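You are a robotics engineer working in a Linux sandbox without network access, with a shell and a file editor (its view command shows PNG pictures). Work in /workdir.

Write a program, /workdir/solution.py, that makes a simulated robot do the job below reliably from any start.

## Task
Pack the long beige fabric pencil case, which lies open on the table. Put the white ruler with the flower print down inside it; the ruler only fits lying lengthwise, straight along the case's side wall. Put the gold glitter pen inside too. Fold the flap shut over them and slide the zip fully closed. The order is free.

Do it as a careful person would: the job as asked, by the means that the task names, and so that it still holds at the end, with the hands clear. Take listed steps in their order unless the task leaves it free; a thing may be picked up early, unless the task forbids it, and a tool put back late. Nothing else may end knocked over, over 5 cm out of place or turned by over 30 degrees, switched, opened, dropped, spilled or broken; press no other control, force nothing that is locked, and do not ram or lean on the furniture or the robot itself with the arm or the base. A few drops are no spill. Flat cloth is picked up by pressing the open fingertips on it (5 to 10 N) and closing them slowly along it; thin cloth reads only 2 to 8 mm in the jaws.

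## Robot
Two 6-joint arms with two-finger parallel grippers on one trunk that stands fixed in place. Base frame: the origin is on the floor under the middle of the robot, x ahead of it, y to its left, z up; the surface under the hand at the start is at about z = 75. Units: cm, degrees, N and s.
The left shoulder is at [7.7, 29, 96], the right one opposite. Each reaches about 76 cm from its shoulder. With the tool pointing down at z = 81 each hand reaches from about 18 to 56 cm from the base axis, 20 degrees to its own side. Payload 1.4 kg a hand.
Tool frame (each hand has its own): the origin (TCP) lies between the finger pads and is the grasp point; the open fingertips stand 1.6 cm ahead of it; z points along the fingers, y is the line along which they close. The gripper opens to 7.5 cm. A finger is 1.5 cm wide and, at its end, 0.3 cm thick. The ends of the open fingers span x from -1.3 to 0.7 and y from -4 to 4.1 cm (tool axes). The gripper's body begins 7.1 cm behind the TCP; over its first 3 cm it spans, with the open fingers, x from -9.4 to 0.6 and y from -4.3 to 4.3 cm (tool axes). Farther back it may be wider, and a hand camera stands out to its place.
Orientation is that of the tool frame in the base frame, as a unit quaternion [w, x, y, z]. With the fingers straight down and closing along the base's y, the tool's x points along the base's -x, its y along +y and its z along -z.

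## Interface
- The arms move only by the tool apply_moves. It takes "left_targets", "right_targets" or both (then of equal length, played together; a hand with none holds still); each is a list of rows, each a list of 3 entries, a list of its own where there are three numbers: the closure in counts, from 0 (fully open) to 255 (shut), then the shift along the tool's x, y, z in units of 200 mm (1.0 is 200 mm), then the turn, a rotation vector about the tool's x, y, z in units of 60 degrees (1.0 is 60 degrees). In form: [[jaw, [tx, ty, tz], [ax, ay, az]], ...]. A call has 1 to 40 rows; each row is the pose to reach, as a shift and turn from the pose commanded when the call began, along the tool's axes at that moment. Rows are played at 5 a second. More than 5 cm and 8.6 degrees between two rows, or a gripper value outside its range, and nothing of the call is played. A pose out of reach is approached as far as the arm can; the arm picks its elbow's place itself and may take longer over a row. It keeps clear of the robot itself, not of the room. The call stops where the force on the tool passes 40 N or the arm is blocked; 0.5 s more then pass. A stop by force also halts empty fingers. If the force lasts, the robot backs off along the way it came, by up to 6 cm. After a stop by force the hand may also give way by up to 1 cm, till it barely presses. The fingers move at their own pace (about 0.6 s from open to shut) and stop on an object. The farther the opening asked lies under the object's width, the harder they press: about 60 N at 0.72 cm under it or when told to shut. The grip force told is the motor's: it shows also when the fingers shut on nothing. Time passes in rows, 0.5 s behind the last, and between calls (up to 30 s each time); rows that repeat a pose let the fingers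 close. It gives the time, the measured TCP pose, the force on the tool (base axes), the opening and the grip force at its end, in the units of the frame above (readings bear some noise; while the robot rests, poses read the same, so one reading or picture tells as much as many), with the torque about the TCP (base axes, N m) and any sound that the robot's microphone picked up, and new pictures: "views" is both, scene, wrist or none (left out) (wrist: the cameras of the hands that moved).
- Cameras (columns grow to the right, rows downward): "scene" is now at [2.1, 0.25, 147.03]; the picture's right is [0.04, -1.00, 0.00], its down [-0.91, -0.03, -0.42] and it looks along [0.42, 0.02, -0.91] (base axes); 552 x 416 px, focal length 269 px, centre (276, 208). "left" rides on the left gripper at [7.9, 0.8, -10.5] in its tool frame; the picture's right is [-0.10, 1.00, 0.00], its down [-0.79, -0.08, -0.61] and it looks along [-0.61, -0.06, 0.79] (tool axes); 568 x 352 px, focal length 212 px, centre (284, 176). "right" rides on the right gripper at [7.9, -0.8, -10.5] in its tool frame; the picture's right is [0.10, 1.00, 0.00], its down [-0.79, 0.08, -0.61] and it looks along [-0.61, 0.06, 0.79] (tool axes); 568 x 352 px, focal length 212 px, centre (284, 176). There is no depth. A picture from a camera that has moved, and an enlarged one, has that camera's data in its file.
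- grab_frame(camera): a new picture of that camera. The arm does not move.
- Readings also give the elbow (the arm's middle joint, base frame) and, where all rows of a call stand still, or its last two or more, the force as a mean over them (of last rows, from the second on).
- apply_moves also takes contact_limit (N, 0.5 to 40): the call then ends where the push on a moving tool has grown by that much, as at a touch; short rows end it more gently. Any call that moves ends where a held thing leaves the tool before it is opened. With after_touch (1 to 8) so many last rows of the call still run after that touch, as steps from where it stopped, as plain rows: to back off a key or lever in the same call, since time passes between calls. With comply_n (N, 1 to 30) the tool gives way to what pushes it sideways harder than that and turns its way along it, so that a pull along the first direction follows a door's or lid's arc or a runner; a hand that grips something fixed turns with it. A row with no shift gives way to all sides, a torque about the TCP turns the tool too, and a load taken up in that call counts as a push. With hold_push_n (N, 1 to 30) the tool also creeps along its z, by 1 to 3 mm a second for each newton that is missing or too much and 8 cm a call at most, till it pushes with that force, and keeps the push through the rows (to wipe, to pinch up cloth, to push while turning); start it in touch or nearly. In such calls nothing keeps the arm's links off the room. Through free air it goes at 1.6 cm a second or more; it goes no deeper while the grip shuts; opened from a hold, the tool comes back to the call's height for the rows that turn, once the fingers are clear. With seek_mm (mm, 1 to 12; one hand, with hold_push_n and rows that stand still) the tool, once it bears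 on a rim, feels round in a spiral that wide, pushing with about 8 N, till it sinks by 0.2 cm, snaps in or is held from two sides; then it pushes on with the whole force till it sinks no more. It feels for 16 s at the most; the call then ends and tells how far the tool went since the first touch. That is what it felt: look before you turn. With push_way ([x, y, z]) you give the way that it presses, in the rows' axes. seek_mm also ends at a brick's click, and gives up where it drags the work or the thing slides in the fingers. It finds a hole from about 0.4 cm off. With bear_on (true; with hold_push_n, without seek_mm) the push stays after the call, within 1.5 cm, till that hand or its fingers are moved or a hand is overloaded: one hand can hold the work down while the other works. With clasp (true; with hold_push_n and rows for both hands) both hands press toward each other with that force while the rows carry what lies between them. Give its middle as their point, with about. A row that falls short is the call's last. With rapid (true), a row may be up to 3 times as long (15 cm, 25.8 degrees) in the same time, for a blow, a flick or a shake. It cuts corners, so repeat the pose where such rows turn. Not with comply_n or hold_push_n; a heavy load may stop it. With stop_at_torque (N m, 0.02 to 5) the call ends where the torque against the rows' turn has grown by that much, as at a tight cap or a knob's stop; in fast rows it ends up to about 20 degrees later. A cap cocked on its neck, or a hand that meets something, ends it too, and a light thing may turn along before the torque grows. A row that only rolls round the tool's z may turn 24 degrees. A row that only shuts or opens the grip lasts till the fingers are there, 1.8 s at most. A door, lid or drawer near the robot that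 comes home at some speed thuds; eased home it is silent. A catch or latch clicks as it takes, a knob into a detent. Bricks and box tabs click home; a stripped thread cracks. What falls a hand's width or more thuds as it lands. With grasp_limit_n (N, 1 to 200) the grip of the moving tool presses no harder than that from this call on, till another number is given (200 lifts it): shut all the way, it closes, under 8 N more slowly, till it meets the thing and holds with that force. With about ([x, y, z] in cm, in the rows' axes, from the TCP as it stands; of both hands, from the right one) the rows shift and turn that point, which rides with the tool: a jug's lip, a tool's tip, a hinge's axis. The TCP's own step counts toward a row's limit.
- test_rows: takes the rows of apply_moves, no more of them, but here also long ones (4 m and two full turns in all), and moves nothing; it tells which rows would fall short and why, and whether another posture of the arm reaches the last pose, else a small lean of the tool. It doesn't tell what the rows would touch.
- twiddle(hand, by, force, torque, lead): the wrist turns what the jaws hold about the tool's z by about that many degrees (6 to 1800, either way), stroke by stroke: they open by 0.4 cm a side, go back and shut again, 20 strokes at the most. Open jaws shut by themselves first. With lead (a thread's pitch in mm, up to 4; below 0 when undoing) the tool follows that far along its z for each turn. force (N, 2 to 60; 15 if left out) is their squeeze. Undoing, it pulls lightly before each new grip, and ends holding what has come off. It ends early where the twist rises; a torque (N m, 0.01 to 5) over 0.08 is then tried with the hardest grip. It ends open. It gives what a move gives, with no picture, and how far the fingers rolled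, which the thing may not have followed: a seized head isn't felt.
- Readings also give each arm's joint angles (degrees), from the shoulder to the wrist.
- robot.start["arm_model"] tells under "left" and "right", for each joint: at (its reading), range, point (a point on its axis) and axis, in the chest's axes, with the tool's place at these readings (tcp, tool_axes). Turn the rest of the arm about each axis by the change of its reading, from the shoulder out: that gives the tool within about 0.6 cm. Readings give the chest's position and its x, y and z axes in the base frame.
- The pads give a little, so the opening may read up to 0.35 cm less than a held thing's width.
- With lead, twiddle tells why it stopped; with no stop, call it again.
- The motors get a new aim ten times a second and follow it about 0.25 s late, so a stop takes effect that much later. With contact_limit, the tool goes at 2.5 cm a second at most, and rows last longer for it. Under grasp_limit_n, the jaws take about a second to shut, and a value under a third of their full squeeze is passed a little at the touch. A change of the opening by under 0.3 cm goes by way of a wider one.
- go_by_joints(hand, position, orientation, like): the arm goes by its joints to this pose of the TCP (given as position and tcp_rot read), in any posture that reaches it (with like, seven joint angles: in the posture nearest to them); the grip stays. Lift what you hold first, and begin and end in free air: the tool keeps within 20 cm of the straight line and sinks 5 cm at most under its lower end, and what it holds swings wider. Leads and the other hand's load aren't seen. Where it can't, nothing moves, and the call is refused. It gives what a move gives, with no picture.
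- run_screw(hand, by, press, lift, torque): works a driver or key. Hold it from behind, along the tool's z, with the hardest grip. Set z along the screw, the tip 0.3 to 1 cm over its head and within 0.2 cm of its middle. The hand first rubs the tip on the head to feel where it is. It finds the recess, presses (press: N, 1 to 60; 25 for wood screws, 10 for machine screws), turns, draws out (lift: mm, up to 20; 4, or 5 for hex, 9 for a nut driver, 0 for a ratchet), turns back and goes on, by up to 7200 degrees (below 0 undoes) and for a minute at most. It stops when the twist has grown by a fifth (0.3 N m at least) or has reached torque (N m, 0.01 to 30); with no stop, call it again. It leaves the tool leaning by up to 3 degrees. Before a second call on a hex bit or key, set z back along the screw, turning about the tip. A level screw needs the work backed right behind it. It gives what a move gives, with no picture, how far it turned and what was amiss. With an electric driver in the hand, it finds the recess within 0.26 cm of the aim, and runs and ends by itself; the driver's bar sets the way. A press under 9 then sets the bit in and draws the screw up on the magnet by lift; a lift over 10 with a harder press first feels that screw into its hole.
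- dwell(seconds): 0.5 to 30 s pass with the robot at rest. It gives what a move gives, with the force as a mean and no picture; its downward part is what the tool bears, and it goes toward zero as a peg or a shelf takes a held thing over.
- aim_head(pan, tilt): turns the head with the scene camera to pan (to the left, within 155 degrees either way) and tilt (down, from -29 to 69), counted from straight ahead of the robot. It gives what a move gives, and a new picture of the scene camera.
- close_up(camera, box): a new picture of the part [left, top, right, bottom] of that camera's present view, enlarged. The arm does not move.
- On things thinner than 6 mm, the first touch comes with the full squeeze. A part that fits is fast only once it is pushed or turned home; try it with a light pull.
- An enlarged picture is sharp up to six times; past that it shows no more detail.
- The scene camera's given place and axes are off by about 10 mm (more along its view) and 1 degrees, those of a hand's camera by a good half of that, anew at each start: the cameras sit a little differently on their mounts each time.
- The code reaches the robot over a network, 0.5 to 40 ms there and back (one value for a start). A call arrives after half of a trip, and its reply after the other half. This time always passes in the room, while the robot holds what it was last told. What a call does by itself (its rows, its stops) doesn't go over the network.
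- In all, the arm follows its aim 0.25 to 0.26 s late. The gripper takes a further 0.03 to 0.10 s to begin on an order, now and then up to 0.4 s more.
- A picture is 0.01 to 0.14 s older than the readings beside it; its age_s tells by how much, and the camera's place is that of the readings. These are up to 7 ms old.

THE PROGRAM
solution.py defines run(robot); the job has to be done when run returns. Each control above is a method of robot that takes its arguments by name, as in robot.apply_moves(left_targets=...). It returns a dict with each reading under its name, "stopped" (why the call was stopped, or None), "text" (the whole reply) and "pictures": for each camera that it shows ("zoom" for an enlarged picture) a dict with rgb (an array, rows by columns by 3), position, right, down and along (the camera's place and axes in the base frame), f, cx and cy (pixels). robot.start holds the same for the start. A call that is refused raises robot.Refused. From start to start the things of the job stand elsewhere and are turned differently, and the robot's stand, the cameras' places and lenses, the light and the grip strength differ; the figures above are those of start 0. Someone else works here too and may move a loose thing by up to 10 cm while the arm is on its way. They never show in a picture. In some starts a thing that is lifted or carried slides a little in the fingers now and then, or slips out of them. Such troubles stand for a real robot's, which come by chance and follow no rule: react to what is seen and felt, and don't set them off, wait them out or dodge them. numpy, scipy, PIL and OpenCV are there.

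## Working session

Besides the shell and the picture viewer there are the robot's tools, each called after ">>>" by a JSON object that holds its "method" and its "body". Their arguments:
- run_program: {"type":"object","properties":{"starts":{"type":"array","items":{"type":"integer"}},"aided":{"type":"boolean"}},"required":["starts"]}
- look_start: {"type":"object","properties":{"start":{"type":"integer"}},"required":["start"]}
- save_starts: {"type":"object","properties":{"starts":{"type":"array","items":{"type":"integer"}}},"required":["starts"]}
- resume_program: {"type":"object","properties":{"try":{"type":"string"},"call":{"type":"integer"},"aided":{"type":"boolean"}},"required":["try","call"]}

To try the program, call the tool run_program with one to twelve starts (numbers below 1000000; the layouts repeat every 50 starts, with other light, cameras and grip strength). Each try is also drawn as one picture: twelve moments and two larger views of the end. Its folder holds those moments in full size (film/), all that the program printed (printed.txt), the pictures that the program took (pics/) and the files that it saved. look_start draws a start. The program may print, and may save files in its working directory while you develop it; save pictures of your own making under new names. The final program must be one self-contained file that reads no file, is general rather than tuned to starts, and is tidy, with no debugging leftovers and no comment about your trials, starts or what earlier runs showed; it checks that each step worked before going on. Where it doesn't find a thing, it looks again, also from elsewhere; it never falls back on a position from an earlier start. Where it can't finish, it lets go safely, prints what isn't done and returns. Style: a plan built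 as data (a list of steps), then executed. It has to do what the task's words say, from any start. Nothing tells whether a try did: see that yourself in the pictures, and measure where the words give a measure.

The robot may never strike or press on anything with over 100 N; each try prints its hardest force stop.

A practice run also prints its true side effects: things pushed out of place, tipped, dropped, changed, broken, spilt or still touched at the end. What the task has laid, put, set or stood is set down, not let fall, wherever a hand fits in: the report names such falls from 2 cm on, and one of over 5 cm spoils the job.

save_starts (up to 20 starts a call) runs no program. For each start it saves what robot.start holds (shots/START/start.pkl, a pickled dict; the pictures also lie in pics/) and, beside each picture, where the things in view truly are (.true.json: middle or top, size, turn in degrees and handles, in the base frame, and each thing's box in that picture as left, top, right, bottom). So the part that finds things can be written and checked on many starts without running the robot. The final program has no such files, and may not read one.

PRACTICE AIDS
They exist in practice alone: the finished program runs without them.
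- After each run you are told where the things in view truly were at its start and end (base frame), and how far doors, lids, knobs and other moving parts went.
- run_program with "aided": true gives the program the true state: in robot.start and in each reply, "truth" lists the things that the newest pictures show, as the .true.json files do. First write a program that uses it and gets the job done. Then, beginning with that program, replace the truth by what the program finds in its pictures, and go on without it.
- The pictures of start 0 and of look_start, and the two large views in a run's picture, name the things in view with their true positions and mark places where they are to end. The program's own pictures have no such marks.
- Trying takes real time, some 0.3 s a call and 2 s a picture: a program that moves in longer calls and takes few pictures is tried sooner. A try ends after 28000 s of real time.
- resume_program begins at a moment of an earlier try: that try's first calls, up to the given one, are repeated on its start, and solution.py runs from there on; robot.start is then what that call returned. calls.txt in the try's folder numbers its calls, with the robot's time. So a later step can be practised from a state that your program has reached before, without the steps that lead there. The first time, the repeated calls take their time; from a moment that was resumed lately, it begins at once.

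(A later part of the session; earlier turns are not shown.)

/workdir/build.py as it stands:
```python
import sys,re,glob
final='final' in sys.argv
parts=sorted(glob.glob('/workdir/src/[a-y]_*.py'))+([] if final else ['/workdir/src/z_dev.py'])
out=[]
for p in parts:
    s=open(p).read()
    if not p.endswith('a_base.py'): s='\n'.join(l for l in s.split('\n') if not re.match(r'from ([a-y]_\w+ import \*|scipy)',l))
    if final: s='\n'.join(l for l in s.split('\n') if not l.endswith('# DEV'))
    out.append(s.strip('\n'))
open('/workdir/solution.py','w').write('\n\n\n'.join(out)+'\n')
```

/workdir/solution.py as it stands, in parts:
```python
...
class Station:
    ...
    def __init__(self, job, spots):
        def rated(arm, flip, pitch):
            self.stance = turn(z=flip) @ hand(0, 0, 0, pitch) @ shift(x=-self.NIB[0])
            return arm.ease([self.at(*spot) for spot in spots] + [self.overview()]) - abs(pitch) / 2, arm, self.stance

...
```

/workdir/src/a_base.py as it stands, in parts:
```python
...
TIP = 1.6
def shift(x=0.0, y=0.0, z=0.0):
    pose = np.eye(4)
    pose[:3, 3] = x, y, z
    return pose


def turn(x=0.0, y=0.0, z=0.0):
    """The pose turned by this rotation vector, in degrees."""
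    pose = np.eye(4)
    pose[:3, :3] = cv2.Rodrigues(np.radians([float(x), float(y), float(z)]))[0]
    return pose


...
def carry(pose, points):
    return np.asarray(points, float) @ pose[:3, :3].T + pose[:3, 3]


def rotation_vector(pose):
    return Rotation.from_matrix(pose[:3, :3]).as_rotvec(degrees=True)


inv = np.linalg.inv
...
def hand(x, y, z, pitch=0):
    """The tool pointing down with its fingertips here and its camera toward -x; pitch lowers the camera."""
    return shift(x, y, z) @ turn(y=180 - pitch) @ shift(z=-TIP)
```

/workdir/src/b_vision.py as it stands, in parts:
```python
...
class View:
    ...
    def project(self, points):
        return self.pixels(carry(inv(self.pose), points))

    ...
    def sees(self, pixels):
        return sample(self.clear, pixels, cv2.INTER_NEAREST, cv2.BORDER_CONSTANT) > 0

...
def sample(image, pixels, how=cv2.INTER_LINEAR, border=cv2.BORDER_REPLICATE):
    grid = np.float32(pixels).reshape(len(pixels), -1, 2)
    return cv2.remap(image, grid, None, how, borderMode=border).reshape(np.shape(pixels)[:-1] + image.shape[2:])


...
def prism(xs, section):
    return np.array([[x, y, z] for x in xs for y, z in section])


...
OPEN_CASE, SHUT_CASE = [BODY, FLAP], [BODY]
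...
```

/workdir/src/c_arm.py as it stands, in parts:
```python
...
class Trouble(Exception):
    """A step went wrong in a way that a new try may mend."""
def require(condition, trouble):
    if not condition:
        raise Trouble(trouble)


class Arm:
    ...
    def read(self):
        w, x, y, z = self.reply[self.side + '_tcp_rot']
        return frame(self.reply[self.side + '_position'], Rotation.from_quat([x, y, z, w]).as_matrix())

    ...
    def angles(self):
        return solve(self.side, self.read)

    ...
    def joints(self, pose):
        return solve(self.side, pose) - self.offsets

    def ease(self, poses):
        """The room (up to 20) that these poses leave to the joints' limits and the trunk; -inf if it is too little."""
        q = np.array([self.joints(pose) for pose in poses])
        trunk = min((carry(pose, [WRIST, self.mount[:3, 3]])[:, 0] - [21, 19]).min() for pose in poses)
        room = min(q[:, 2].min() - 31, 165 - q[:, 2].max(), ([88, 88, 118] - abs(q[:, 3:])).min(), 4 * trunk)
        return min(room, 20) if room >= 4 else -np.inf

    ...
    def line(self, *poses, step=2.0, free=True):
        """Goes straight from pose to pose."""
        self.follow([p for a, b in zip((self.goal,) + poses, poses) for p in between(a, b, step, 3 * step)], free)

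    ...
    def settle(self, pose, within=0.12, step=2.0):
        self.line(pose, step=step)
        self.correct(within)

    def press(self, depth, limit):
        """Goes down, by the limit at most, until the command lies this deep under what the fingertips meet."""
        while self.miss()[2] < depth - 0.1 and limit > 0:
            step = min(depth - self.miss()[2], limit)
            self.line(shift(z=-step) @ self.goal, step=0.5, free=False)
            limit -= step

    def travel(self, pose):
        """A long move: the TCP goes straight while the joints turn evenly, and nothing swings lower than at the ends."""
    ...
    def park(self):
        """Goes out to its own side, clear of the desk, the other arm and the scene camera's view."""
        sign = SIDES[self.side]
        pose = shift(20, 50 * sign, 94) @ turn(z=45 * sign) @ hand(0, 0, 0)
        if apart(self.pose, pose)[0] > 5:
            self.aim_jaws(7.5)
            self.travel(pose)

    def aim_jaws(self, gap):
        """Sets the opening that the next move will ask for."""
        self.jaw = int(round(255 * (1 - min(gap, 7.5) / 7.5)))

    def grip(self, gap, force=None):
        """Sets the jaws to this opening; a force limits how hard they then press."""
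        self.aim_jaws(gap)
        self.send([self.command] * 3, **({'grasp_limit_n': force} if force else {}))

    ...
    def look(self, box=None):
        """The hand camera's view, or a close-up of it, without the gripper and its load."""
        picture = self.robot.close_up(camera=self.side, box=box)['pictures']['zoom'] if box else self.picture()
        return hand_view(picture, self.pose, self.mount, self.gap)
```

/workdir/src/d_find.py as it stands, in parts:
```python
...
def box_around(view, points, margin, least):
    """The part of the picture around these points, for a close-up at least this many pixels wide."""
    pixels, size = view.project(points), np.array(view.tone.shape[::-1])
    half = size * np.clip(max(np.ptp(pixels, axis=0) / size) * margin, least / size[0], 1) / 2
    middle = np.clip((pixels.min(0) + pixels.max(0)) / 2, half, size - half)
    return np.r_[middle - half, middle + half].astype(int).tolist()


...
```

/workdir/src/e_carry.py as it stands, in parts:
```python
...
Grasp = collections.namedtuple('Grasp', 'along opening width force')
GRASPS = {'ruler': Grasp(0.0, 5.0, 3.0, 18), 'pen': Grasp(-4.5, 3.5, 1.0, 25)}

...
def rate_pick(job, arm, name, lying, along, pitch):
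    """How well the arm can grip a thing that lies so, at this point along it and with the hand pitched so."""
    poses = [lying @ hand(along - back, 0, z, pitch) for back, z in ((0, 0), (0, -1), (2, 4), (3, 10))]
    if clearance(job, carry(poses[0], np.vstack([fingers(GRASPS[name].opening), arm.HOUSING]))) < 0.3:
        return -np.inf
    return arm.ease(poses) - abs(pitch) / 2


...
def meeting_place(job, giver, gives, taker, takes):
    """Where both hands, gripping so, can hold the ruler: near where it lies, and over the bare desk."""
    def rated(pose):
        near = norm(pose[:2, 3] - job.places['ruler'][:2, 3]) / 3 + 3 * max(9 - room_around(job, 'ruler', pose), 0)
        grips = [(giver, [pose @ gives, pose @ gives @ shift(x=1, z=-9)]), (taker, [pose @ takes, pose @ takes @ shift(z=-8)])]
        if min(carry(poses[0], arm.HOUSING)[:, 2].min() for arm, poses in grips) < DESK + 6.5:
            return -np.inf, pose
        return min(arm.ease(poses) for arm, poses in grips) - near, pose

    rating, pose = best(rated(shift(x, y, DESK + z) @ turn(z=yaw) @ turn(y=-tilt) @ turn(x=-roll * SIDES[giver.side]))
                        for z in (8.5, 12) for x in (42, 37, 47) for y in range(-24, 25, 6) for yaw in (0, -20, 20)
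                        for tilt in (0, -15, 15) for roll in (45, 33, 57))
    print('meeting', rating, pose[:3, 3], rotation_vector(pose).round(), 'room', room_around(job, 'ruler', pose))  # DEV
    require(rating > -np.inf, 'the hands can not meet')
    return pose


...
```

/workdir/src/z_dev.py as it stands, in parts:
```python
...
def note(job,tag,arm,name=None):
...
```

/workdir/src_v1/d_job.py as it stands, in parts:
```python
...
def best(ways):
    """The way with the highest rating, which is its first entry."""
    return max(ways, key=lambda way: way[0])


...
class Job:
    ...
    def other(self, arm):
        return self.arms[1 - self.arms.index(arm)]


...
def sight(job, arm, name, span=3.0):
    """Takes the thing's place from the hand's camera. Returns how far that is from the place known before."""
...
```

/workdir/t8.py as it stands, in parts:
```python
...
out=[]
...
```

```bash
            print('Not done:', '; '.join(task for task, _, _ in PLAN[index:-1]))
            dev_end(job)  # DEV
            return
    print('The ruler and the pen are in the case, and its zip is closed.')
    dev_end(job)  # DEV
E
rm src/d_job.py
sed -i 's/^import itertools/import collections\nimport contextlib\nimport itertools/' src/a_base.py
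python - <<'E'
p='/workdir/src/z_dev.py'; s=open(p).read()
s=s.replace("def dev_sight(job,arm,name,view,quality,pose):","def dev_sight(job,arm,name,view,quality,pose,shape):").replace("dev_draw(view,job.shapes[name],pose,name)","dev_draw(view,shape,pose,name)")
s=s.replace("def dev_load(job,arm,view,quality,pose):\n","def dev_load(arm,view,quality,pose):\n    job=JOB[0]\n").replace("job.shapes[arm.load]","SHAPES[arm.load][0]")
s+='''
JOB=[]
def dev_start(job): JOB.append(job)
def dev_trouble(job):
    T=truth(job)
    if 'pencil case' in KNOWN:
        for n in ('ruler','pen'):
            if NAMES[n] in T and n in job.loose:
                t=T[NAMES[n]]; print(f"    {n} at {np.array(t['centre'])} in case {carry(inv(true_case()),t['centre'])} z{np.array(t['foot_top_z'])-75} yaw {(t['yaw']-KNOWN['pencil case']['yaw']+90*(n=='ruler')+90)%180-90:.0f} tilt {t['tilt']}")
def dev_weave(st,view,grain):
    LOG.append(dict(kind='weave',rgb=view.rgb.astype(np.uint8),cam=view.pose,f=view.f,centre=view.centre,tool=st.arm.pose,case=st.job.places['case'],grain=np.float16(grain),gap=st.arm.gap))
'''
open(p,'w').write(s)
E
cat > t8.py <<'E'
import sys; sys.path.insert(0,'/workdir'); import numpy as np, time
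exec(open('/workdir/solution.py').read())
from laytab import LAY
import pickle
start=pickle.load(open('shots/0/start.pkl','rb'))
class R: pass
r=R(); r.start=start
out=[]
def print(*a): out.append(' '.join(str(x) for x in a))
class Done(Exception): pass
def pick(job,arm,name,flip,along,pitch):
    if out[-1].startswith('relay'):
        arm.load=name; arm.held=inv(hand(along,0,0,pitch)); return
    raise Done
for a in ('travel','line','press','grip','park'): setattr(Arm,a,lambda *a,**k:None)
clutter=lambda *a:0
for k,L in enumerate(LAY):
    job=Job(r); job.places={n:shift(x,y,75)@turn(z=w) for n,(x,y,w) in zip(('ruler','case','pen'),L)}; out.clear(); t=time.time()
    for f in (pack_ruler,pack_pen):
        try: f(job)
        except Done: pass
        except Trouble as e: out.append('!! '+str(e))
        for a in job.arms: a.load=None
        if f is pack_ruler: job.loose.remove('ruler')
    for sp in ([(0, -1, 1.2), (0, -1, 7)],[(x, 0, z) for x in (-7.5, 0, 9.5) for z in (2.5, 6.5)]):
        try: Station(job,sp)
        except Trouble as e: out.append('!! '+str(e))
    n=[len({tuple(p.ravel()) for p in viewpoints(a,job.places['case'])}) for a in job.arms]
    import re
    s=' | '.join(out); s=re.sub(r'(\d+\.\d)\d+',r'\1',s).replace('np.float64','').replace('  ',' ').replace('station','st').replace(' plan','').replace('meeting','m').replace('left','L').replace('right','R')
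    say(k,f'{time.time()-t:.1f}s',s,n if min(n)<5 else '')
E
python build.py; python t8.py
```

```text
0 2.3s ruler 37 0 L (0, -18, 180, 15) | m 18.8 [37. 24. 83.5] [-33. -6. 19.] room 12.1 | pen 37 0 R (0, -10, 180) | st 20.0 L [ 0. 180.  0.] | st 17.0 R [-180.  0.  0.] 
1 2.1s ruler 38 0 L (0, 10, 0, 15) | m 18.8 [37. 18. 83.5] [-33. -6. 19.] room 18.5 | pen 39 180 R (0, -20, 0) | st 15.0 R [ 0. 170.  0.] | st 6.5 R [ 0. 160.  0.] 
2 2.2s ruler 35 0 L (0, 10, 0, 15) | m 19.1 [37. 24. 83.5] [-33. -6. 19.] room 11.1 | pen 27 180 L (0, 0, 0) | st 19.4 L [-180.  0.  0.] | st 19.4 L [-180.  0.  0.] 
3 2.1s ruler 40 0 L (0, -18, 180, 15) | m 18.9 [42. 12. 83.5] [-45.  0.  0.] room 10.2 | pen 38 0 R (0, -20, 180) | st -1.3 R [-174.  0.  47.] | st -inf L [ 0. 180.  0.] | !! the case is out of reach 
4 2.4s ruler 22 180 L (-10, 10, 0, 15) | m 17.5 [37. 18. 83.5] [-45. -8. 19.] room 25.7 | pen 30 180 R (10, -10, 0) | st 20.0 R [ 0. 180.  0.] | st 14.9 R [ 0. 170.  0.] 
5 2.2s ruler 30 180 L (0, -10, 180, 35) | m 16.6 [42. 18. 83.5] [-45. -8. 19.] room 14.2 | pen 27 180 L (20, -20, 180) | st 10.0 L [-177.  0.  31.] | st 5.0 R [-174.  0.  47.] 
6 2.2s ruler 37 0 L (0, -18, 180, 15) | m 16.6 [37. 12. 83.5] [-33. -6. 19.] room 9.2 | pen 39 180 R (0, -20, 180) | st 20.0 R [-180.  0.  0.] | st 15.0 R [-179.  0.  16.] 
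7 2.0s ruler 34 0 L (0, -10, 180, 5) | m 19.0 [47. 18. 83.5] [-45. -14. -6.] room 26.4 | pen 35 180 R (10, -20, 180) | st 20.0 R [-180.  0.  0.] | st 18.6 R [-180.  0.  0.] 
8 2.2s ruler 38 0 L (0, -10, 180, 15) | m 19.8 [47. 18. 83.5] [-45. -14. -6.] room 20.8 | pen 34 180 R (0, -10, 180) | st 20.0 R [-180.  0.  0.] | st 20.0 R [-180.  0.  0.] 
9 3.2s relay ruler 17.0 R [0, -3, 0] | set down ruler 51 [ 38. -12.] -30 0 | ruler 37 0 R (0, 10, 180, 15) | m 19.6 [ 37. -12.  83.5] [ 33. -6. -19.] room 10.5 | pen 11 180 R (20, 10, 0) | st 5.0 L [-174.  0.  47.] | st -3.4 L [-174.  0.  47.] 
10 3.0s ruler 35 180 L (0, -10, 180, 15) | m 18.4 [37. 24. 83.5] [-33. -6. 19.] room 30.4 | relay pen 14.5 R [0, 5.5, 0] | set down pen 49 [38. 8.] 150 0 | pen 39 180 L (0, -20, 0) | st 20.0 R [-180.  0.  0.] | st 14.0 R [-179.  0.  16.] 
11 2.0s ruler 34 0 L (0, -18, 180, 15) | m 19.6 [47.  6. 83.5] [-45.  0.  0.] room 17.5 | pen 22 180 R (10, 10, 180) | st 15.0 R [-179.  0.  16.] | st 5.0 R [-174.  0.  47.] 
12 1.9s ruler 39 180 L (0, -18, 180, 15) | m 19.3 [42. 24. 83.5] [-45. -8. 19.] room 14.3 | pen 37 180 L (0, -20, 0) | st 20.0 L [ 0. 180.  0.] | st 20.0 L [ 0. 180.  0.] 
13 1.8s ruler 33 0 L (0, 10, 0, 5) | m 18.9 [42. 24. 83.5] [-45. -14. -6.] room 26.4 | pen 38 0 R (0, -20, 0) | st 20.0 R [ 0. 180.  0.] | st 17.8 R [ 0. 180.  0.] 
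14 2.0s ruler 38 0 L (0, -18, 180, 15) | m 14.5 [37. 24. 83.5] [-33. -6. 19.] room 12.9 | pen 29 0 L (20, -20, 0) | st 17.0 L [ 0. 180.  0.] | st 17.0 L [ 0. 180.  0.] 
15 2.1s ruler 35 180 L (0, 10, 0, 15) | m 19.7 [42. 24. 83.5] [-45. -8. 19.] room 12.9 | pen 22 0 R (10, 10, 0) | st 14.3 L [-179.  0.  16.] | st 10.0 L [-177.  0.  31.] 
16 1.9s ruler 9 0 L (-10, -18, 180, 5) | m 16.3 [37. 24. 83.5] [-33. -6. 19.] room 10.5 | pen 40 180 R (0, -20, 180) | st 20.0 L [ 0. 180.  0.] | st 14.6 R [-180.  0.  0.] 
17 1.9s ruler 36 180 L (0, 10, 0, 15) | m 18.4 [37.  6. 83.5] [-33. -6. 19.] room 10.1 | pen 28 0 R (0, 0, 180) | st 10.0 R [-180.  0.  0.] | st 10.0 R [-180.  0.  0.] 
18 1.8s ruler 40 0 L (0, -18, 180, 15) | m 19.0 [37. 24. 83.5] [-33. -6. 19.] room 25.8 | pen 37 0 R (0, -20, 180) | st 9.7 R [-177.  0.  31.] | st 5.8 R [ 0. 180.  0.] 
19 2.0s ruler 32 0 L (0, 10, 0, 15) | m 18.9 [37. 24. 83.5] [-33. -6. 19.] room 16.7 | pen 28 0 R (0, -20, 0) | st 17.5 L [ 0. 180.  0.] | st 9.9 L [ 0. 170.  0.] 
20 2.7s relay ruler 20.0 L [180, 0, 0] | set down ruler 52 [38. 0.] 0 0 | ruler 38 0 R (0, 10, 180, 15) | m 19.6 [37.  0. 83.5] [57. 14. -7.] room 11.7 | pen 16 0 L (30, -20, 180) | st 15.0 L [-179.  0.  16.] | st 10.0 L [-177.  0.  31.] 
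21 1.9s ruler 37 180 L (0, -18, 180, 15) | m 17.5 [37. 24. 83.5] [-33. -6. 19.] room 11.8 | pen 37 180 R (0, -20, 0) | st 15.0 L [ 0. 170.  0.] | st 6.8 L [ 0. 160.  0.] 
22 1.8s ruler 36 0 L (0, 10, 0, 15) | m 18.9 [42. 24. 83.5] [-45. -8. 19.] room 21.9 | pen 34 0 R (10, -20, 0) | st 15.0 R [ 0. 170.  0.] | st 9.3 L [ 0. 170.  0.] 
23 1.9s ruler 38 0 L (0, -10, 180, 15) | m 18.9 [42. 24. 83.5] [-45. -8. 19.] room 21.1 | pen 20 180 R (20, 0, 180) | st 15.0 L [-179.  0.  16.] | st 5.0 L [-174.  0.  47.] 
24 1.8s ruler 37 0 L (0, -18, 180, 15) | m 19.6 [47. 18. 83.5] [-45. -14. -6.] room 20.3 | pen 25 180 R (20, -20, 180) | st 15.0 R [-179.  0.  16.] | st 5.0 R [-174.  0.  47.] 
25 2.0s ruler 24 180 L (0, 10, 0, 15) | m 19.0 [42. 24. 83.5] [-45. -8. 19.] room 15.1 | pen 38 0 R (0, -20, 0) | st 18.9 L [ 0. 180.  0.] | st 6.6 R [ 0. 170.  0.] 
26 2.0s ruler 36 180 L (0, -18, 180, 25) | m 17.0 [37. 18. 83.5] [-47.  6. 25.] room 8.8 | pen 37 0 L (0, -20, 0) | st 10.4 L [-180.  0.  0.] | st 10.3 L [-180.  0.  0.] 
27 2.0s ruler 38 0 L (0, 10, 0, 15) | m 16.8 [42. 24. 83.5] [-45. -8. 19.] room 20.8 | pen 17 180 R (10, 10, 0) | st 4.5 R [ 0. 150.  0.] | st -inf L [ 0. 180.  0.] | !! the case is out of reach 
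28 1.9s ruler 28 180 L (0, -10, 180, 15) | m 19.0 [47. 24. 83.5] [-45. -14. -6.] room 20.7 | pen 30 0 L (10, -20, 180) | st 19.9 L [-180.  0.  0.] | st -inf L [ 0. 180.  0.] | !! the case is out of reach 
29 1.8s ruler 37 0 L (0, 10, 0, 15) | m 8.4 [37. 24. 83.5] [-33. -6. 19.] room 6.2 | pen 19 180 L (20, 0, 180) | st 20.0 L [-180.  0.  0.] | st 20.0 L [-180.  0.  0.] 
30 1.8s ruler 26 180 L (0, -10, 180, 35) | m 17.0 [47. 24. 83.5] [-45. -8. 19.] room 12.0 | pen 33 180 L (10, -20, 180) | st 10.0 L [-177.  0.  31.] | st -1.2 L [-174.  0.  47.] 
31 1.8s ruler 31 0 L (0, 10, 0, 25) | m 19.2 [42. 18. 83.5] [-45. -8. 19.] room 13.6 | pen 38 0 R (0, -20, 0) | st 10.0 L [ 0. 160.  0.] | st -inf L [ 0. 180.  0.] | !! the case is out of reach 
32 4.7s ruler 35 180 L (0, 10, 0, 15) | m 19.3 [42. 18. 83.5] [-45. -8. 19.] room 10.8 | relay pen 18.9 R [180, 0, 0] | set down pen 35 [ 34. -12.] 120 0 | pen 20 180 L (10, 10, 180) | st -1.8 R [ 0. 150.  0.] | st -inf L [ 0. 180.  0.] | !! the case is out of reach 
33 1.9s ruler 33 180 L (0, -10, 180, 15) | m 19.0 [47. 24. 83.5] [-45. -14. -6.] room 26.9 | pen 15 0 R (20, 0, 180) | st 13.0 R [-179.  0.  16.] | st 5.0 R [-174.  0.  47.] 
34 2.0s ruler -5 180 L (0, 10, 180, 5) | m 19.3 [37. 24. 83.5] [-33. -6. 19.] room 16.2 | pen 25 180 R (10, 0, 180) | st 20.0 L [-180.  0.  0.] | st -inf L [ 0. 180.  0.] | !! the case is out of reach 
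35 1.9s ruler 38 180 L (0, -18, 180, 15) | m 19.7 [37. 24. 83.5] [-33. -6. 19.] room 30.8 | pen 30 180 R (10, -10, 180) | st 16.5 R [-180.  0.  0.] | st 8.6 R [-179.  0.  16.] 
36 1.7s ruler 29 0 L (0, -10, 180, 35) | m 19.9 [42. 24. 83.5] [-45. -8. 19.] room 19.0 | pen 30 180 L (10, -20, 180) | st 10.0 L [-177.  0.  31.] | st -9.2 L [-174.  0.  47.] 
37 1.9s ruler 26 180 L (20, -18, 180, 15) | m 16.2 [47. 24. 83.5] [-45.  0.  0.] room 18.5 | pen 30 0 R (20, -20, 180) | st 18.8 L [ 0. 180.  0.] | st 17.0 L [-180.  0.  0.] 
38 1.9s ruler 25 180 L (-10, 10, 0, 25) | m 8.5 [37. 24. 83.5] [-33. -6. 19.] room 7.3 | pen 25 180 L (0, 10, 180) | st 15.0 L [-179.  0.  16.] | st 15.0 L [-179.  0.  16.] 
39 2.1s ruler 37 180 L (0, -10, 180, 15) | m 19.7 [37. 18. 83.5] [-33. -6. 19.] room 15.4 | pen 24 180 R (0, 10, 180) | st 15.0 L [-179.  0.  16.] | st 4.4 R [-177.  0.  31.] 
40 2.1s ruler 23 0 L (0, 10, 0, 5) | m 19.3 [37. 12. 83.5] [-33. -6. 19.] room 15.1 | pen 32 180 R (0, 0, 0) | st 17.3 R [ 0. 180.  0.] | st 15.9 R [-180.  0.  0.] 
41 1.7s ruler 38 0 L (0, -18, 180, 15) | m 19.0 [37. 18. 83.5] [-33. -6. 19.] room 13.0 | pen 31 0 R (10, -28, 180) | st -1.3 L [ 0. 150.  0.] | st -inf L [ 0. 180.  0.] | !! the case is out of reach 
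42 1.8s ruler 24 0 L (0, -18, 180, 5) | m 19.1 [42. 12. 83.5] [-45.  0.  0.] room 16.7 | pen 32 180 R (0, 0, 180) | st 20.0 R [-180.  0.  0.] | st -inf L [ 0. 180.  0.] | !! the case is out of reach 
43 1.8s ruler 38 180 L (0, -18, 180, 15) | m 14.5 [37. 24. 83.5] [-33. -6. 19.] room 12.1 | pen 38 0 R (0, -20, 180) | st 15.0 L [ 0. 170.  0.] | st 5.0 L [ 0. 150.  0.] 
44 1.9s ruler 38 180 L (0, -18, 180, 15) | m 18.5 [37. 24. 83.5] [-33. -6. 19.] room 15.1 | pen 28 0 L (20, -20, 180) | st 15.9 L [-180.  0.  0.] | st 15.0 L [-179.  0.  16.] 
45 1.6s ruler 34 0 L (0, 10, 0, 15) | m 19.0 [42.  6. 83.5] [-45.  0.  0.] room 10.6 | pen 31 180 R (0, 0, 0) | st 20.0 R [ 0. 180.  0.] | st 20.0 R [ 0. 180.  0.] 
46 1.6s ruler 34 180 L (0, -10, 180, 25) | m 19.7 [37. 18. 83.5] [-47.  6. 25.] room 10.2 | pen 37 180 L (0, -20, 180) | st 16.3 L [-180.  0.  0.] | st 7.7 L [-179.  0.  16.] 
47 1.4s ruler 28 0 L (-10, 10, 0, 15) | m 17.4 [47. 24. 83.5] [-42. -22. 13.] room 20.7 | pen 28 0 R (20, -20, 0) | st 15.0 R [ 0. 170.  0.] | st 5.0 R [ 0. 150.  0.] 
48 1.7s ruler 38 180 L (0, -18, 180, 15) | m 18.8 [47. 24. 83.5] [-45. -14. -6.] room 11.6 | pen 38 0 R (0, -20, 180) | st 20.0 L [ 0. 180.  0.] | st 15.0 L [ 0. 170.  0.] 
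49 1.6s ruler 37 0 L (0, -18, 180, 15) | m 19.1 [47. 24. 83.5] [-45. -14. -6.] room 14.1 | pen 38 180 R (0, -20, 180) | st 20.0 L [ 0. 180.  0.] | st 15.0 L [ 0. 170.  0.] 
```

```bash
cd /workdir; cat > src/g_close.py <<'E'
from f_pack import *

NIB = [0.45, 0, TIP]
SLIDER_END = 8.55


class Station:
    """The hand, and the way to hold it, that best reach some spots on the case."""

    def __init__(self, job, spots):
        def rated(arm, flip, pitch, lean):
            self.stance = turn(x=lean) @ turn(z=flip) @ hand(NIB[0], 0, 0, pitch)
            return arm.ease([self.at(*spot) for spot in spots]) - abs(pitch) / 2 - abs(lean), arm, self.stance

        self.job = job
        ways = itertools.product(job.arms, (0, 180), (0, -10, 10, 20, 30), (0, -8, 8, -15, 15))
        self.rating, self.arm, self.stance = best(rated(*way) for way in ways)

    def at(self, x, y, z):
        """The tool's pose that puts the lowest point of its fingertips at this spot of the case."""
        return self.job.places['case'] @ shift(x, y, z) @ self.stance

    def spot(self):
        """Where on the case the fingertips are."""
        return carry(inv(self.job.places['case']) @ self.arm.pose, NIB)

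    def go_over(self, x, y):
        """Brings the open hand over this spot, and looks at the case from there."""
        self.arm.travel(self.at(x, y, 7))
        sight(self.job, self.arm, 'case', 1)


def inspect_case(job, arm):
    """Looks at the whole case from above, and tells whether its flap is shut."""
    def rated(flip, pitch, lean):
        pose = job.places['case'] @ shift(0, -1, 2) @ turn(x=lean) @ turn(z=flip) @ hand(0, 0, 0, pitch) @ shift(x=2.5, z=-10.5)
        return arm.ease([pose]) - abs(pitch) / 4 - abs(lean) / 2 - abs(arm.joints(pose)[5] - arm.angles[5]) / 30, pose

    rating, pose = best(rated(*way) for way in itertools.product((0, 180), (0, 15, 30, 45), (0, -15, 15, -30, 30)))
    print('overview', rating)  # DEV
    require(rating > -np.inf, 'the case is out of reach')
    job.other(arm).park()
    arm.aim_jaws(7.5)
    arm.travel(pose)
    view, shape = sight(job, arm, 'case', 5)
    flap, cover = (np.median(sample(view.tone, view.project(carry(job.places['case'], prism(range(-6, 7), [(y, 4.05)])))))
                   for y in (-0.85, 0.95))
    print('flap', shape is SHUT_CASE, round(flap / cover, 2))  # DEV
    return shape is SHUT_CASE and flap > 0.7 * cover


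def fold_flap(job):
    """Sweeps the flap up by closing the fingers round the case, then presses it down."""
    station = Station(job, [(0, -1, 1.2), (0, -1, 7)])
    arm, at = station.arm, station.at
    print('station', station.rating, arm.side, rotation_vector(station.stance).round())  # DEV
    require(station.rating > -np.inf, 'the case is out of reach')
    inspect_case(job, arm)
    station.go_over(0, -0.9)
    arm.settle(at(0, -0.9, 5.5))
    arm.line(at(0, -0.9, 1.5), step=1.0)
    for gap, y in ((6.8, -0.7), (6.1, -0.45), (5.4, -0.2), (5.4, 0)):
        arm.aim_jaws(gap)
        arm.line(at(0, y, 1.5), free=False)
    arm.grip(0, 10)
    note(job, 'squeezed', arm)  # DEV
    arm.grip(6.5)
    arm.line(at(0, 0, 6), step=1.0)
    arm.grip(0)
    arm.settle(at(0, -1.7, 6))
    arm.line(at(0, -1.5, 4.6), at(0, -1.1, 3.4), step=0.5, free=False)
    note(job, 'pressed', arm)  # DEV
    arm.line(at(0, -1.1, 7), step=1.0, free=False)
    require(inspect_case(job, arm), 'the flap is not shut')


def pinch_slider(station, x):
    """Pinches the slider, which is near this x, with the fingertips just clear of the fabric."""
    arm, at = station.arm, station.at
    for offset in (0, -0.6, 0.6, -1.2, 1.2):
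        arm.aim_jaws(1.8)
        arm.settle(at(x + offset, 0, 5.3))
        arm.line(at(x + offset, 0, 3.7), step=0.5, free=False)
        arm.press(0.6, 1.0)
        top = station.spot()[2]
        height = top + 0.33
        for _ in range(4):
            arm.line(at(x + offset, 0, height), free=False)
            arm.grip(0, 30)
            rise = station.spot()[2] - top
            print(f'  pinch {offset} top {top:.2f} rise {rise:.2f} gap {arm.gap:.2f}')  # DEV
            if rise > 0.24 and 0.25 < arm.gap < 0.8:
                return
            arm.grip(1.8)
            if 0.24 < rise < 0.45:
                break
            height += 0.36 - rise
    raise Trouble('the fingers do not get hold of the slider')


def weave(station):
    """The grain of the fabric beside the zip, as the hand's camera shows it, laid out along the case."""
    arm, case, x = station.arm, station.job.places['case'], station.spot()[0]
    ahead = np.sign(station.stance[0, 0])
    view = arm.look()
    view = arm.look(box_around(view, carry(case, prism((x - 1.5 * ahead, x + 7 * ahead), [(-2, 4), (2, 4)])), 1.0, 110))
    pixels = view.project(carry(case, np.mgrid[-14:14:0.04, -1.8:1.8:0.04, 4.05:5].transpose(1, 2, 3, 0)[:, :, 0]))
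    tone = cv2.GaussianBlur(sample(view.tone, pixels), (0, 0), 0.8)
    grain = np.clip(tone - cv2.GaussianBlur(tone, (1, 0), sigmaX=0.1, sigmaY=5), -4, 4) * view.sees(pixels)
    grain[:, 33:57] = grain[:120] = grain[-120:] = 0
    dev_weave(station, view, grain)  # DEV
    return np.float32(grain)


def slippage(before, after, reach):
    """How far the case has slid along itself between two views of its weave."""
    scores = cv2.matchTemplate(np.pad(after, ((12, int(reach / 0.04)), (8, 8))), before, cv2.TM_CCORR)
    print(f'    peak {scores.max() / scores.std():.1f}')  # DEV
    return (scores.max(1).argmax() - 12) * 0.04


def draw_slider(job, station, until):
    """Draws the slider along in stages, bearing down on it so that the case stays put.

    It goes on until that much of the zip is left, or the slider meets its stop. Tells whether it did that.
    """
    arm, at = station.arm, station.at
    station.go_over(SLIDER_END - job.zip_left, 0)
    pinch_slider(station, SLIDER_END - job.zip_left)
    arm.line(shift(z=-1.5) @ arm.pose, step=0.5, free=False)
    for _ in range(10):
        before, start, stage = weave(station), station.spot(), np.clip(job.zip_left - until, 1.2, 3.0)
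        arm.line(shift(*job.places['case'][:3, :2] @ [stage, -0.5 * start[1]]) @ arm.goal, step=0.5, free=False)
        dragged = slippage(before, weave(station), stage + 0.5)
        job.places['case'] = job.places['case'] @ shift(x=dragged)
        job.zip_left -= station.spot()[0] - start[0]
        note(job, f'pull left {job.zip_left:.2f} dragged {dragged:.2f} spot {station.spot()}', arm)  # DEV
        stopped = job.zip_left < 0.4 and dragged > 0.3 and arm.gap > 0.2
        if stopped or dragged > 0.7 or arm.gap < 0.2 or job.zip_left < until:
            break
    job.zip_left = max(job.zip_left, 0)
    x, y, z = station.spot()
    arm.line(at(x + 0.1, y, z + 0.2), step=0.5, free=False)
    if dragged > 0.7 and not stopped:
        arm.line(at(x - dragged, y, z + 0.2), step=0.5, free=False)
    arm.grip(1.8)
    arm.line(shift(z=3) @ arm.goal, step=1.0, free=False)
    note(job, 'zipped', arm)  # DEV
    return stopped


def close_zip(job):
    """Closes the zip, in two stretches where no one way to hold the hand reaches all of it."""
    for _ in range(4):
        for until in (-1.5, 5, 8):
            ends = np.linspace(SLIDER_END - job.zip_left, SLIDER_END - until, 3)
            station = Station(job, [(x, 0, 2.5) for x in ends] + [(x, 0, 7) for x in ends[::2]])
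            if station.rating > -np.inf:
                break
        print('station', station.rating, until, station.arm.side, rotation_vector(station.stance).round())  # DEV
        require(station.rating > -np.inf, 'the zip is out of reach')
        if not inspect_case(job, station.arm):
            fold_flap(job)
        elif draw_slider(job, station, until):
            require(inspect_case(job, station.arm), 'the flap is not shut')
            return
    raise Trouble('the slider does not go all the way')
E
sed -i "s/'ruler': Grasp(0.0, 5.0, 3.0, 18)/'ruler': Grasp(0.0, 4.7, 3.0, 18)/; s/arm.HOUSING\]))) < 0.3:/arm.HOUSING]))) < 0.15:/; s/for y in range(-24, 25, 6) for yaw/for y in range(-30, 31, 6) for yaw/" src/e_carry.py
python - <<'E'
s=open('/workdir/t8.py').read()
a=s.index("    for sp in"); b=s.index("    n=[len")
s=s[:a]+'''    keep=[o for o in out if 'relay' in o or '!!' in o]+[o.split('room')[1] for o in out if 'room' in o]; out.clear(); out+=keep
    def show(st): 
        R_=st.stance[:3,:3]; out.append(f"{st.rating:.0f} {st.arm.side[0]} pitch {np.degrees(np.arcsin(-R_[2,0]/np.hypot(R_[1,1],1e-9) if 0 else np.clip(-R_[2,0],-1,1))):.0f} lean {np.degrees(np.arcsin(R_[2,1])):.0f}")
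        try:
            st.arm.aim_jaws=lambda *a:1/0
            inspect_case(job,st.arm)
        except ZeroDivisionError: out[-1]=out[-1][:12]
        except Trouble: out.append('!!!')
    show(Station(job,[(0, -1, 1.2), (0, -1, 7)]))
    left=16
    while left>0:
        for until in (-1.5, 5, 8):
            ends = np.linspace(SLIDER_END - left, SLIDER_END - until, 3)
            st = Station(job, [(x, 0, 2.5) for x in ends] + [(x, 0, 7) for x in ends[::2]])
            if st.rating>-np.inf: break
        out.append(f'u{until}'); show(st)
        if until>=left: out.append('!!!'); break
        left=until
'''+s[b:]
open('/workdir/t8.py','w').write(s)
E
python build.py; python t8.py | sed 's/overview/ov/g'
```

```text
0 2.4s  18.0 | 20 l pitch 0 lean 0 | ov 18. | u-1.5 | 16 r pitch 0 lean 0 | ov 17. 
1 2.1s  18.5 | 18 r pitch 0 lean 0 | ov 15. | u-1.5 | 5 r pitch 30 lean 0 | ov 15. 
2 2.2s  11.1 | 20 l pitch 0 lean 0 | ov 17. | u-1.5 | 20 l pitch 0 lean 0 | ov 17. 
3 2.4s  10.2 | 3 r pitch -10 lean 0 | ov 9.6 | u-1.5 | -10 r pitch 29 lean -15 | ov 9.6 
4 2.2s  25.7 | 20 r pitch 0 lean 0 | ov 18. | u-1.5 | 10 r pitch 10 lean 0 | ov 18. 
5 2.0s  14.2 | 10 l pitch 20 lean 0 | ov 15. | u-1.5 | 5 r pitch 30 lean 0 | ov 15. 
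6 2.2s  9.2 | 20 r pitch 0 lean 0 | ov 17. | u-1.5 | 15 r pitch 10 lean 0 | ov 17. 
7 2.3s  26.4 | 20 r pitch 0 lean 0 | ov 19. | u-1.5 | 18 r pitch 0 lean 0 | ov 19. 
8 2.2s  20.8 | 20 r pitch 0 lean 0 | ov 17. | u-1.5 | 20 r pitch 0 lean 0 | ov 17. 
9 2.2s  9.3 | 9 l pitch 0 lean 0 | ov 9.4 | u-1.5 | 1 l pitch 20 lean 8 | ov 9.4 
10 3.6s relay pen 14.5 R [0, 5.5, 0] | 30.4 | 20 r pitch 0 lean 0 | ov 19. | u-1.5 | 12 r pitch 10 lean 0 | ov 19. 
11 2.5s  17.5 | 15 r pitch 10 lean 0 | ov 16. | u-1.5 | 5 r pitch 30 lean 0 | ov 16. 
12 2.3s  14.3 | 20 l pitch 0 lean 0 | ov 17. | u-1.5 | 20 l pitch 0 lean 0 | ov 17. 
13 2.6s  26.4 | 20 r pitch 0 lean 0 | ov 19. | u-1.5 | 16 r pitch 0 lean 0 | ov 19. 
14 2.2s  12.9 | 20 l pitch 0 lean 0 | ov 15. | u-1.5 | 20 l pitch 0 lean 0 | ov 15. 
15 2.3s  12.9 | 15 l pitch 10 lean 0 | ov 13. | u-1.5 | 10 l pitch 20 lean 0 | ov 13. 
16 2.1s  10.5 | 20 l pitch 0 lean 0 | ov 19. | u-1.5 | 14 r pitch 0 lean 0 | ov 11. 
17 2.2s  10.1 | 20 r pitch 0 lean 0 | ov 10. | u-1.5 | 15 r pitch 0 lean 0 | ov 10. 
18 1.8s  25.8 | 15 r pitch 10 lean 0 | ov 9.9 | u-1.5 | 6 r pitch 0 lean 0 | ov 9.9 
19 2.3s  16.7 | 20 l pitch 0 lean 0 | ov 17. | u-1.5 | 5 l pitch 10 lean 0 | ov 17. 
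20 2.8s relay ruler 20.0 L [180, 0, 0] | 11.7 | 20 l pitch 0 lean 0 | ov 13. | u-1.5 | 10 l pitch 20 lean 0 | ov 13. 
21 2.2s  17.5 | 18 l pitch 0 lean 0 | ov 14. | u-1.5 | 12 r pitch 0 lean 8 | ov 10. 
22 2.4s  21.9 | 20 l pitch 0 lean 0 | ov 11. | u-1.5 | 12 l pitch 0 lean -8 | ov 11. 
23 2.3s  21.1 | 15 l pitch 10 lean 0 | ov 15. | u-1.5 | 5 l pitch 30 lean 0 | ov 15. 
24 2.3s  20.3 | 15 r pitch 10 lean 0 | ov 15. | u-1.5 | 5 r pitch 30 lean 0 | ov 15. 
25 2.3s  15.1 | 20 l pitch 0 lean 0 | ov 19. | u-1.5 | 8 r pitch 0 lean 8 | ov 14. 
26 2.2s  13.3 | 20 l pitch 0 lean 0 | ov 9.0 | u-1.5 | 10 l pitch 0 lean 0 | ov 9.0 
27 2.1s  26.5 | 5 r pitch 30 lean 0 | ov 9.6 | u-1.5 | -6 r pitch 30 lean -8 | ov 9.6 
28 2.3s  20.7 | 20 l pitch 0 lean 0 | ov 19. | u-1.5 | -2 l pitch 0 lean -8 | ov 19. 
29 1.5s  10.2 | 20 l pitch 0 lean 0 | ov 16. | u-1.5 | 20 l pitch 0 lean 0 | ov 16. 
30 1.6s  17.3 | 10 l pitch 20 lean 0 | ov 15. | u-1.5 | -2 l pitch 30 lean 0 | ov 15. 
31 2.0s  13.6 | 10 l pitch 20 lean 0 | ov 16. | u-1.5 | -10 r pitch 30 lean 8 | ov 15. 
32 4.2s relay pen 18.9 R [180, 0, 0] | 10.8 | 3 l pitch -10 lean 0 | ov 9.3 | u-1.5 | -3 l pitch 30 lean 8 | ov 9.3 
33 1.9s  26.9 | 13 r pitch 10 lean 0 | ov 15. | u-1.5 | 5 r pitch 30 lean 0 | ov 15. 
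34 2.0s  16.2 | 20 l pitch 0 lean 0 | ov 18. | u-1.5 | 2 l pitch -10 lean 0 | ov 18. 
35 2.2s  30.8 | 20 r pitch 0 lean 0 | ov 16. | u-1.5 | 8 r pitch 10 lean 0 | ov 16. 
36 2.1s  19.0 | 10 l pitch 20 lean 0 | ov 16. | u-1.5 | -5 l pitch 30 lean -8 | ov 16. 
37 2.1s  18.5 | 20 l pitch 0 lean 0 | ov 15. | u-1.5 | 18 l pitch 0 lean 0 | ov 15. 
38 2.2s  11.2 | 20 l pitch 0 lean 0 | ov 12. | u-1.5 | 15 l pitch 10 lean 0 | ov 12. 
39 2.1s  15.4 | 15 l pitch 10 lean 0 | ov 16. | u-1.5 | 2 r pitch 20 lean 0 | ov 15. 
40 2.4s  15.1 | 20 r pitch 0 lean 0 | ov 14. | u-1.5 | 20 r pitch 0 lean 0 | ov 14. 
41 2.4s  13.0 | 3 l pitch -10 lean 0 | ov 9.5 | u-1.5 | -11 l pitch 29 lean 15 | ov 9.5 
42 2.6s  16.7 | 20 r pitch 0 lean 0 | ov 19. | u-1.5 | -1 r pitch -10 lean 0 | ov 19. 
43 2.6s  12.1 | 17 l pitch 0 lean 0 | ov 13. | u-1.5 | 5 l pitch 30 lean 0 | ov 13. 
44 2.2s  15.1 | 20 l pitch 0 lean 0 | ov 15. | u-1.5 | 15 l pitch 10 lean 0 | ov 15. 
45 2.2s  10.6 | 20 r pitch 0 lean 0 | ov 17. | u-1.5 | 20 r pitch 0 lean 0 | ov 17. 
46 2.2s  10.2 | 20 l pitch 0 lean 0 | ov 16. | u-1.5 | 7 l pitch 10 lean 0 | ov 16. 
47 2.3s  20.7 | 15 r pitch 10 lean 0 | ov 14. | u-1.5 | 12 l pitch 0 lean -8 | ov 10. 
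48 2.3s  11.6 | 20 l pitch 0 lean 0 | ov 17. | u-1.5 | 14 l pitch 10 lean 0 | ov 17. 
49 2.4s  14.1 | 20 l pitch 0 lean 0 | ov 17. | u-1.5 | 15 l pitch 10 lean 0 | ov 17. 
```

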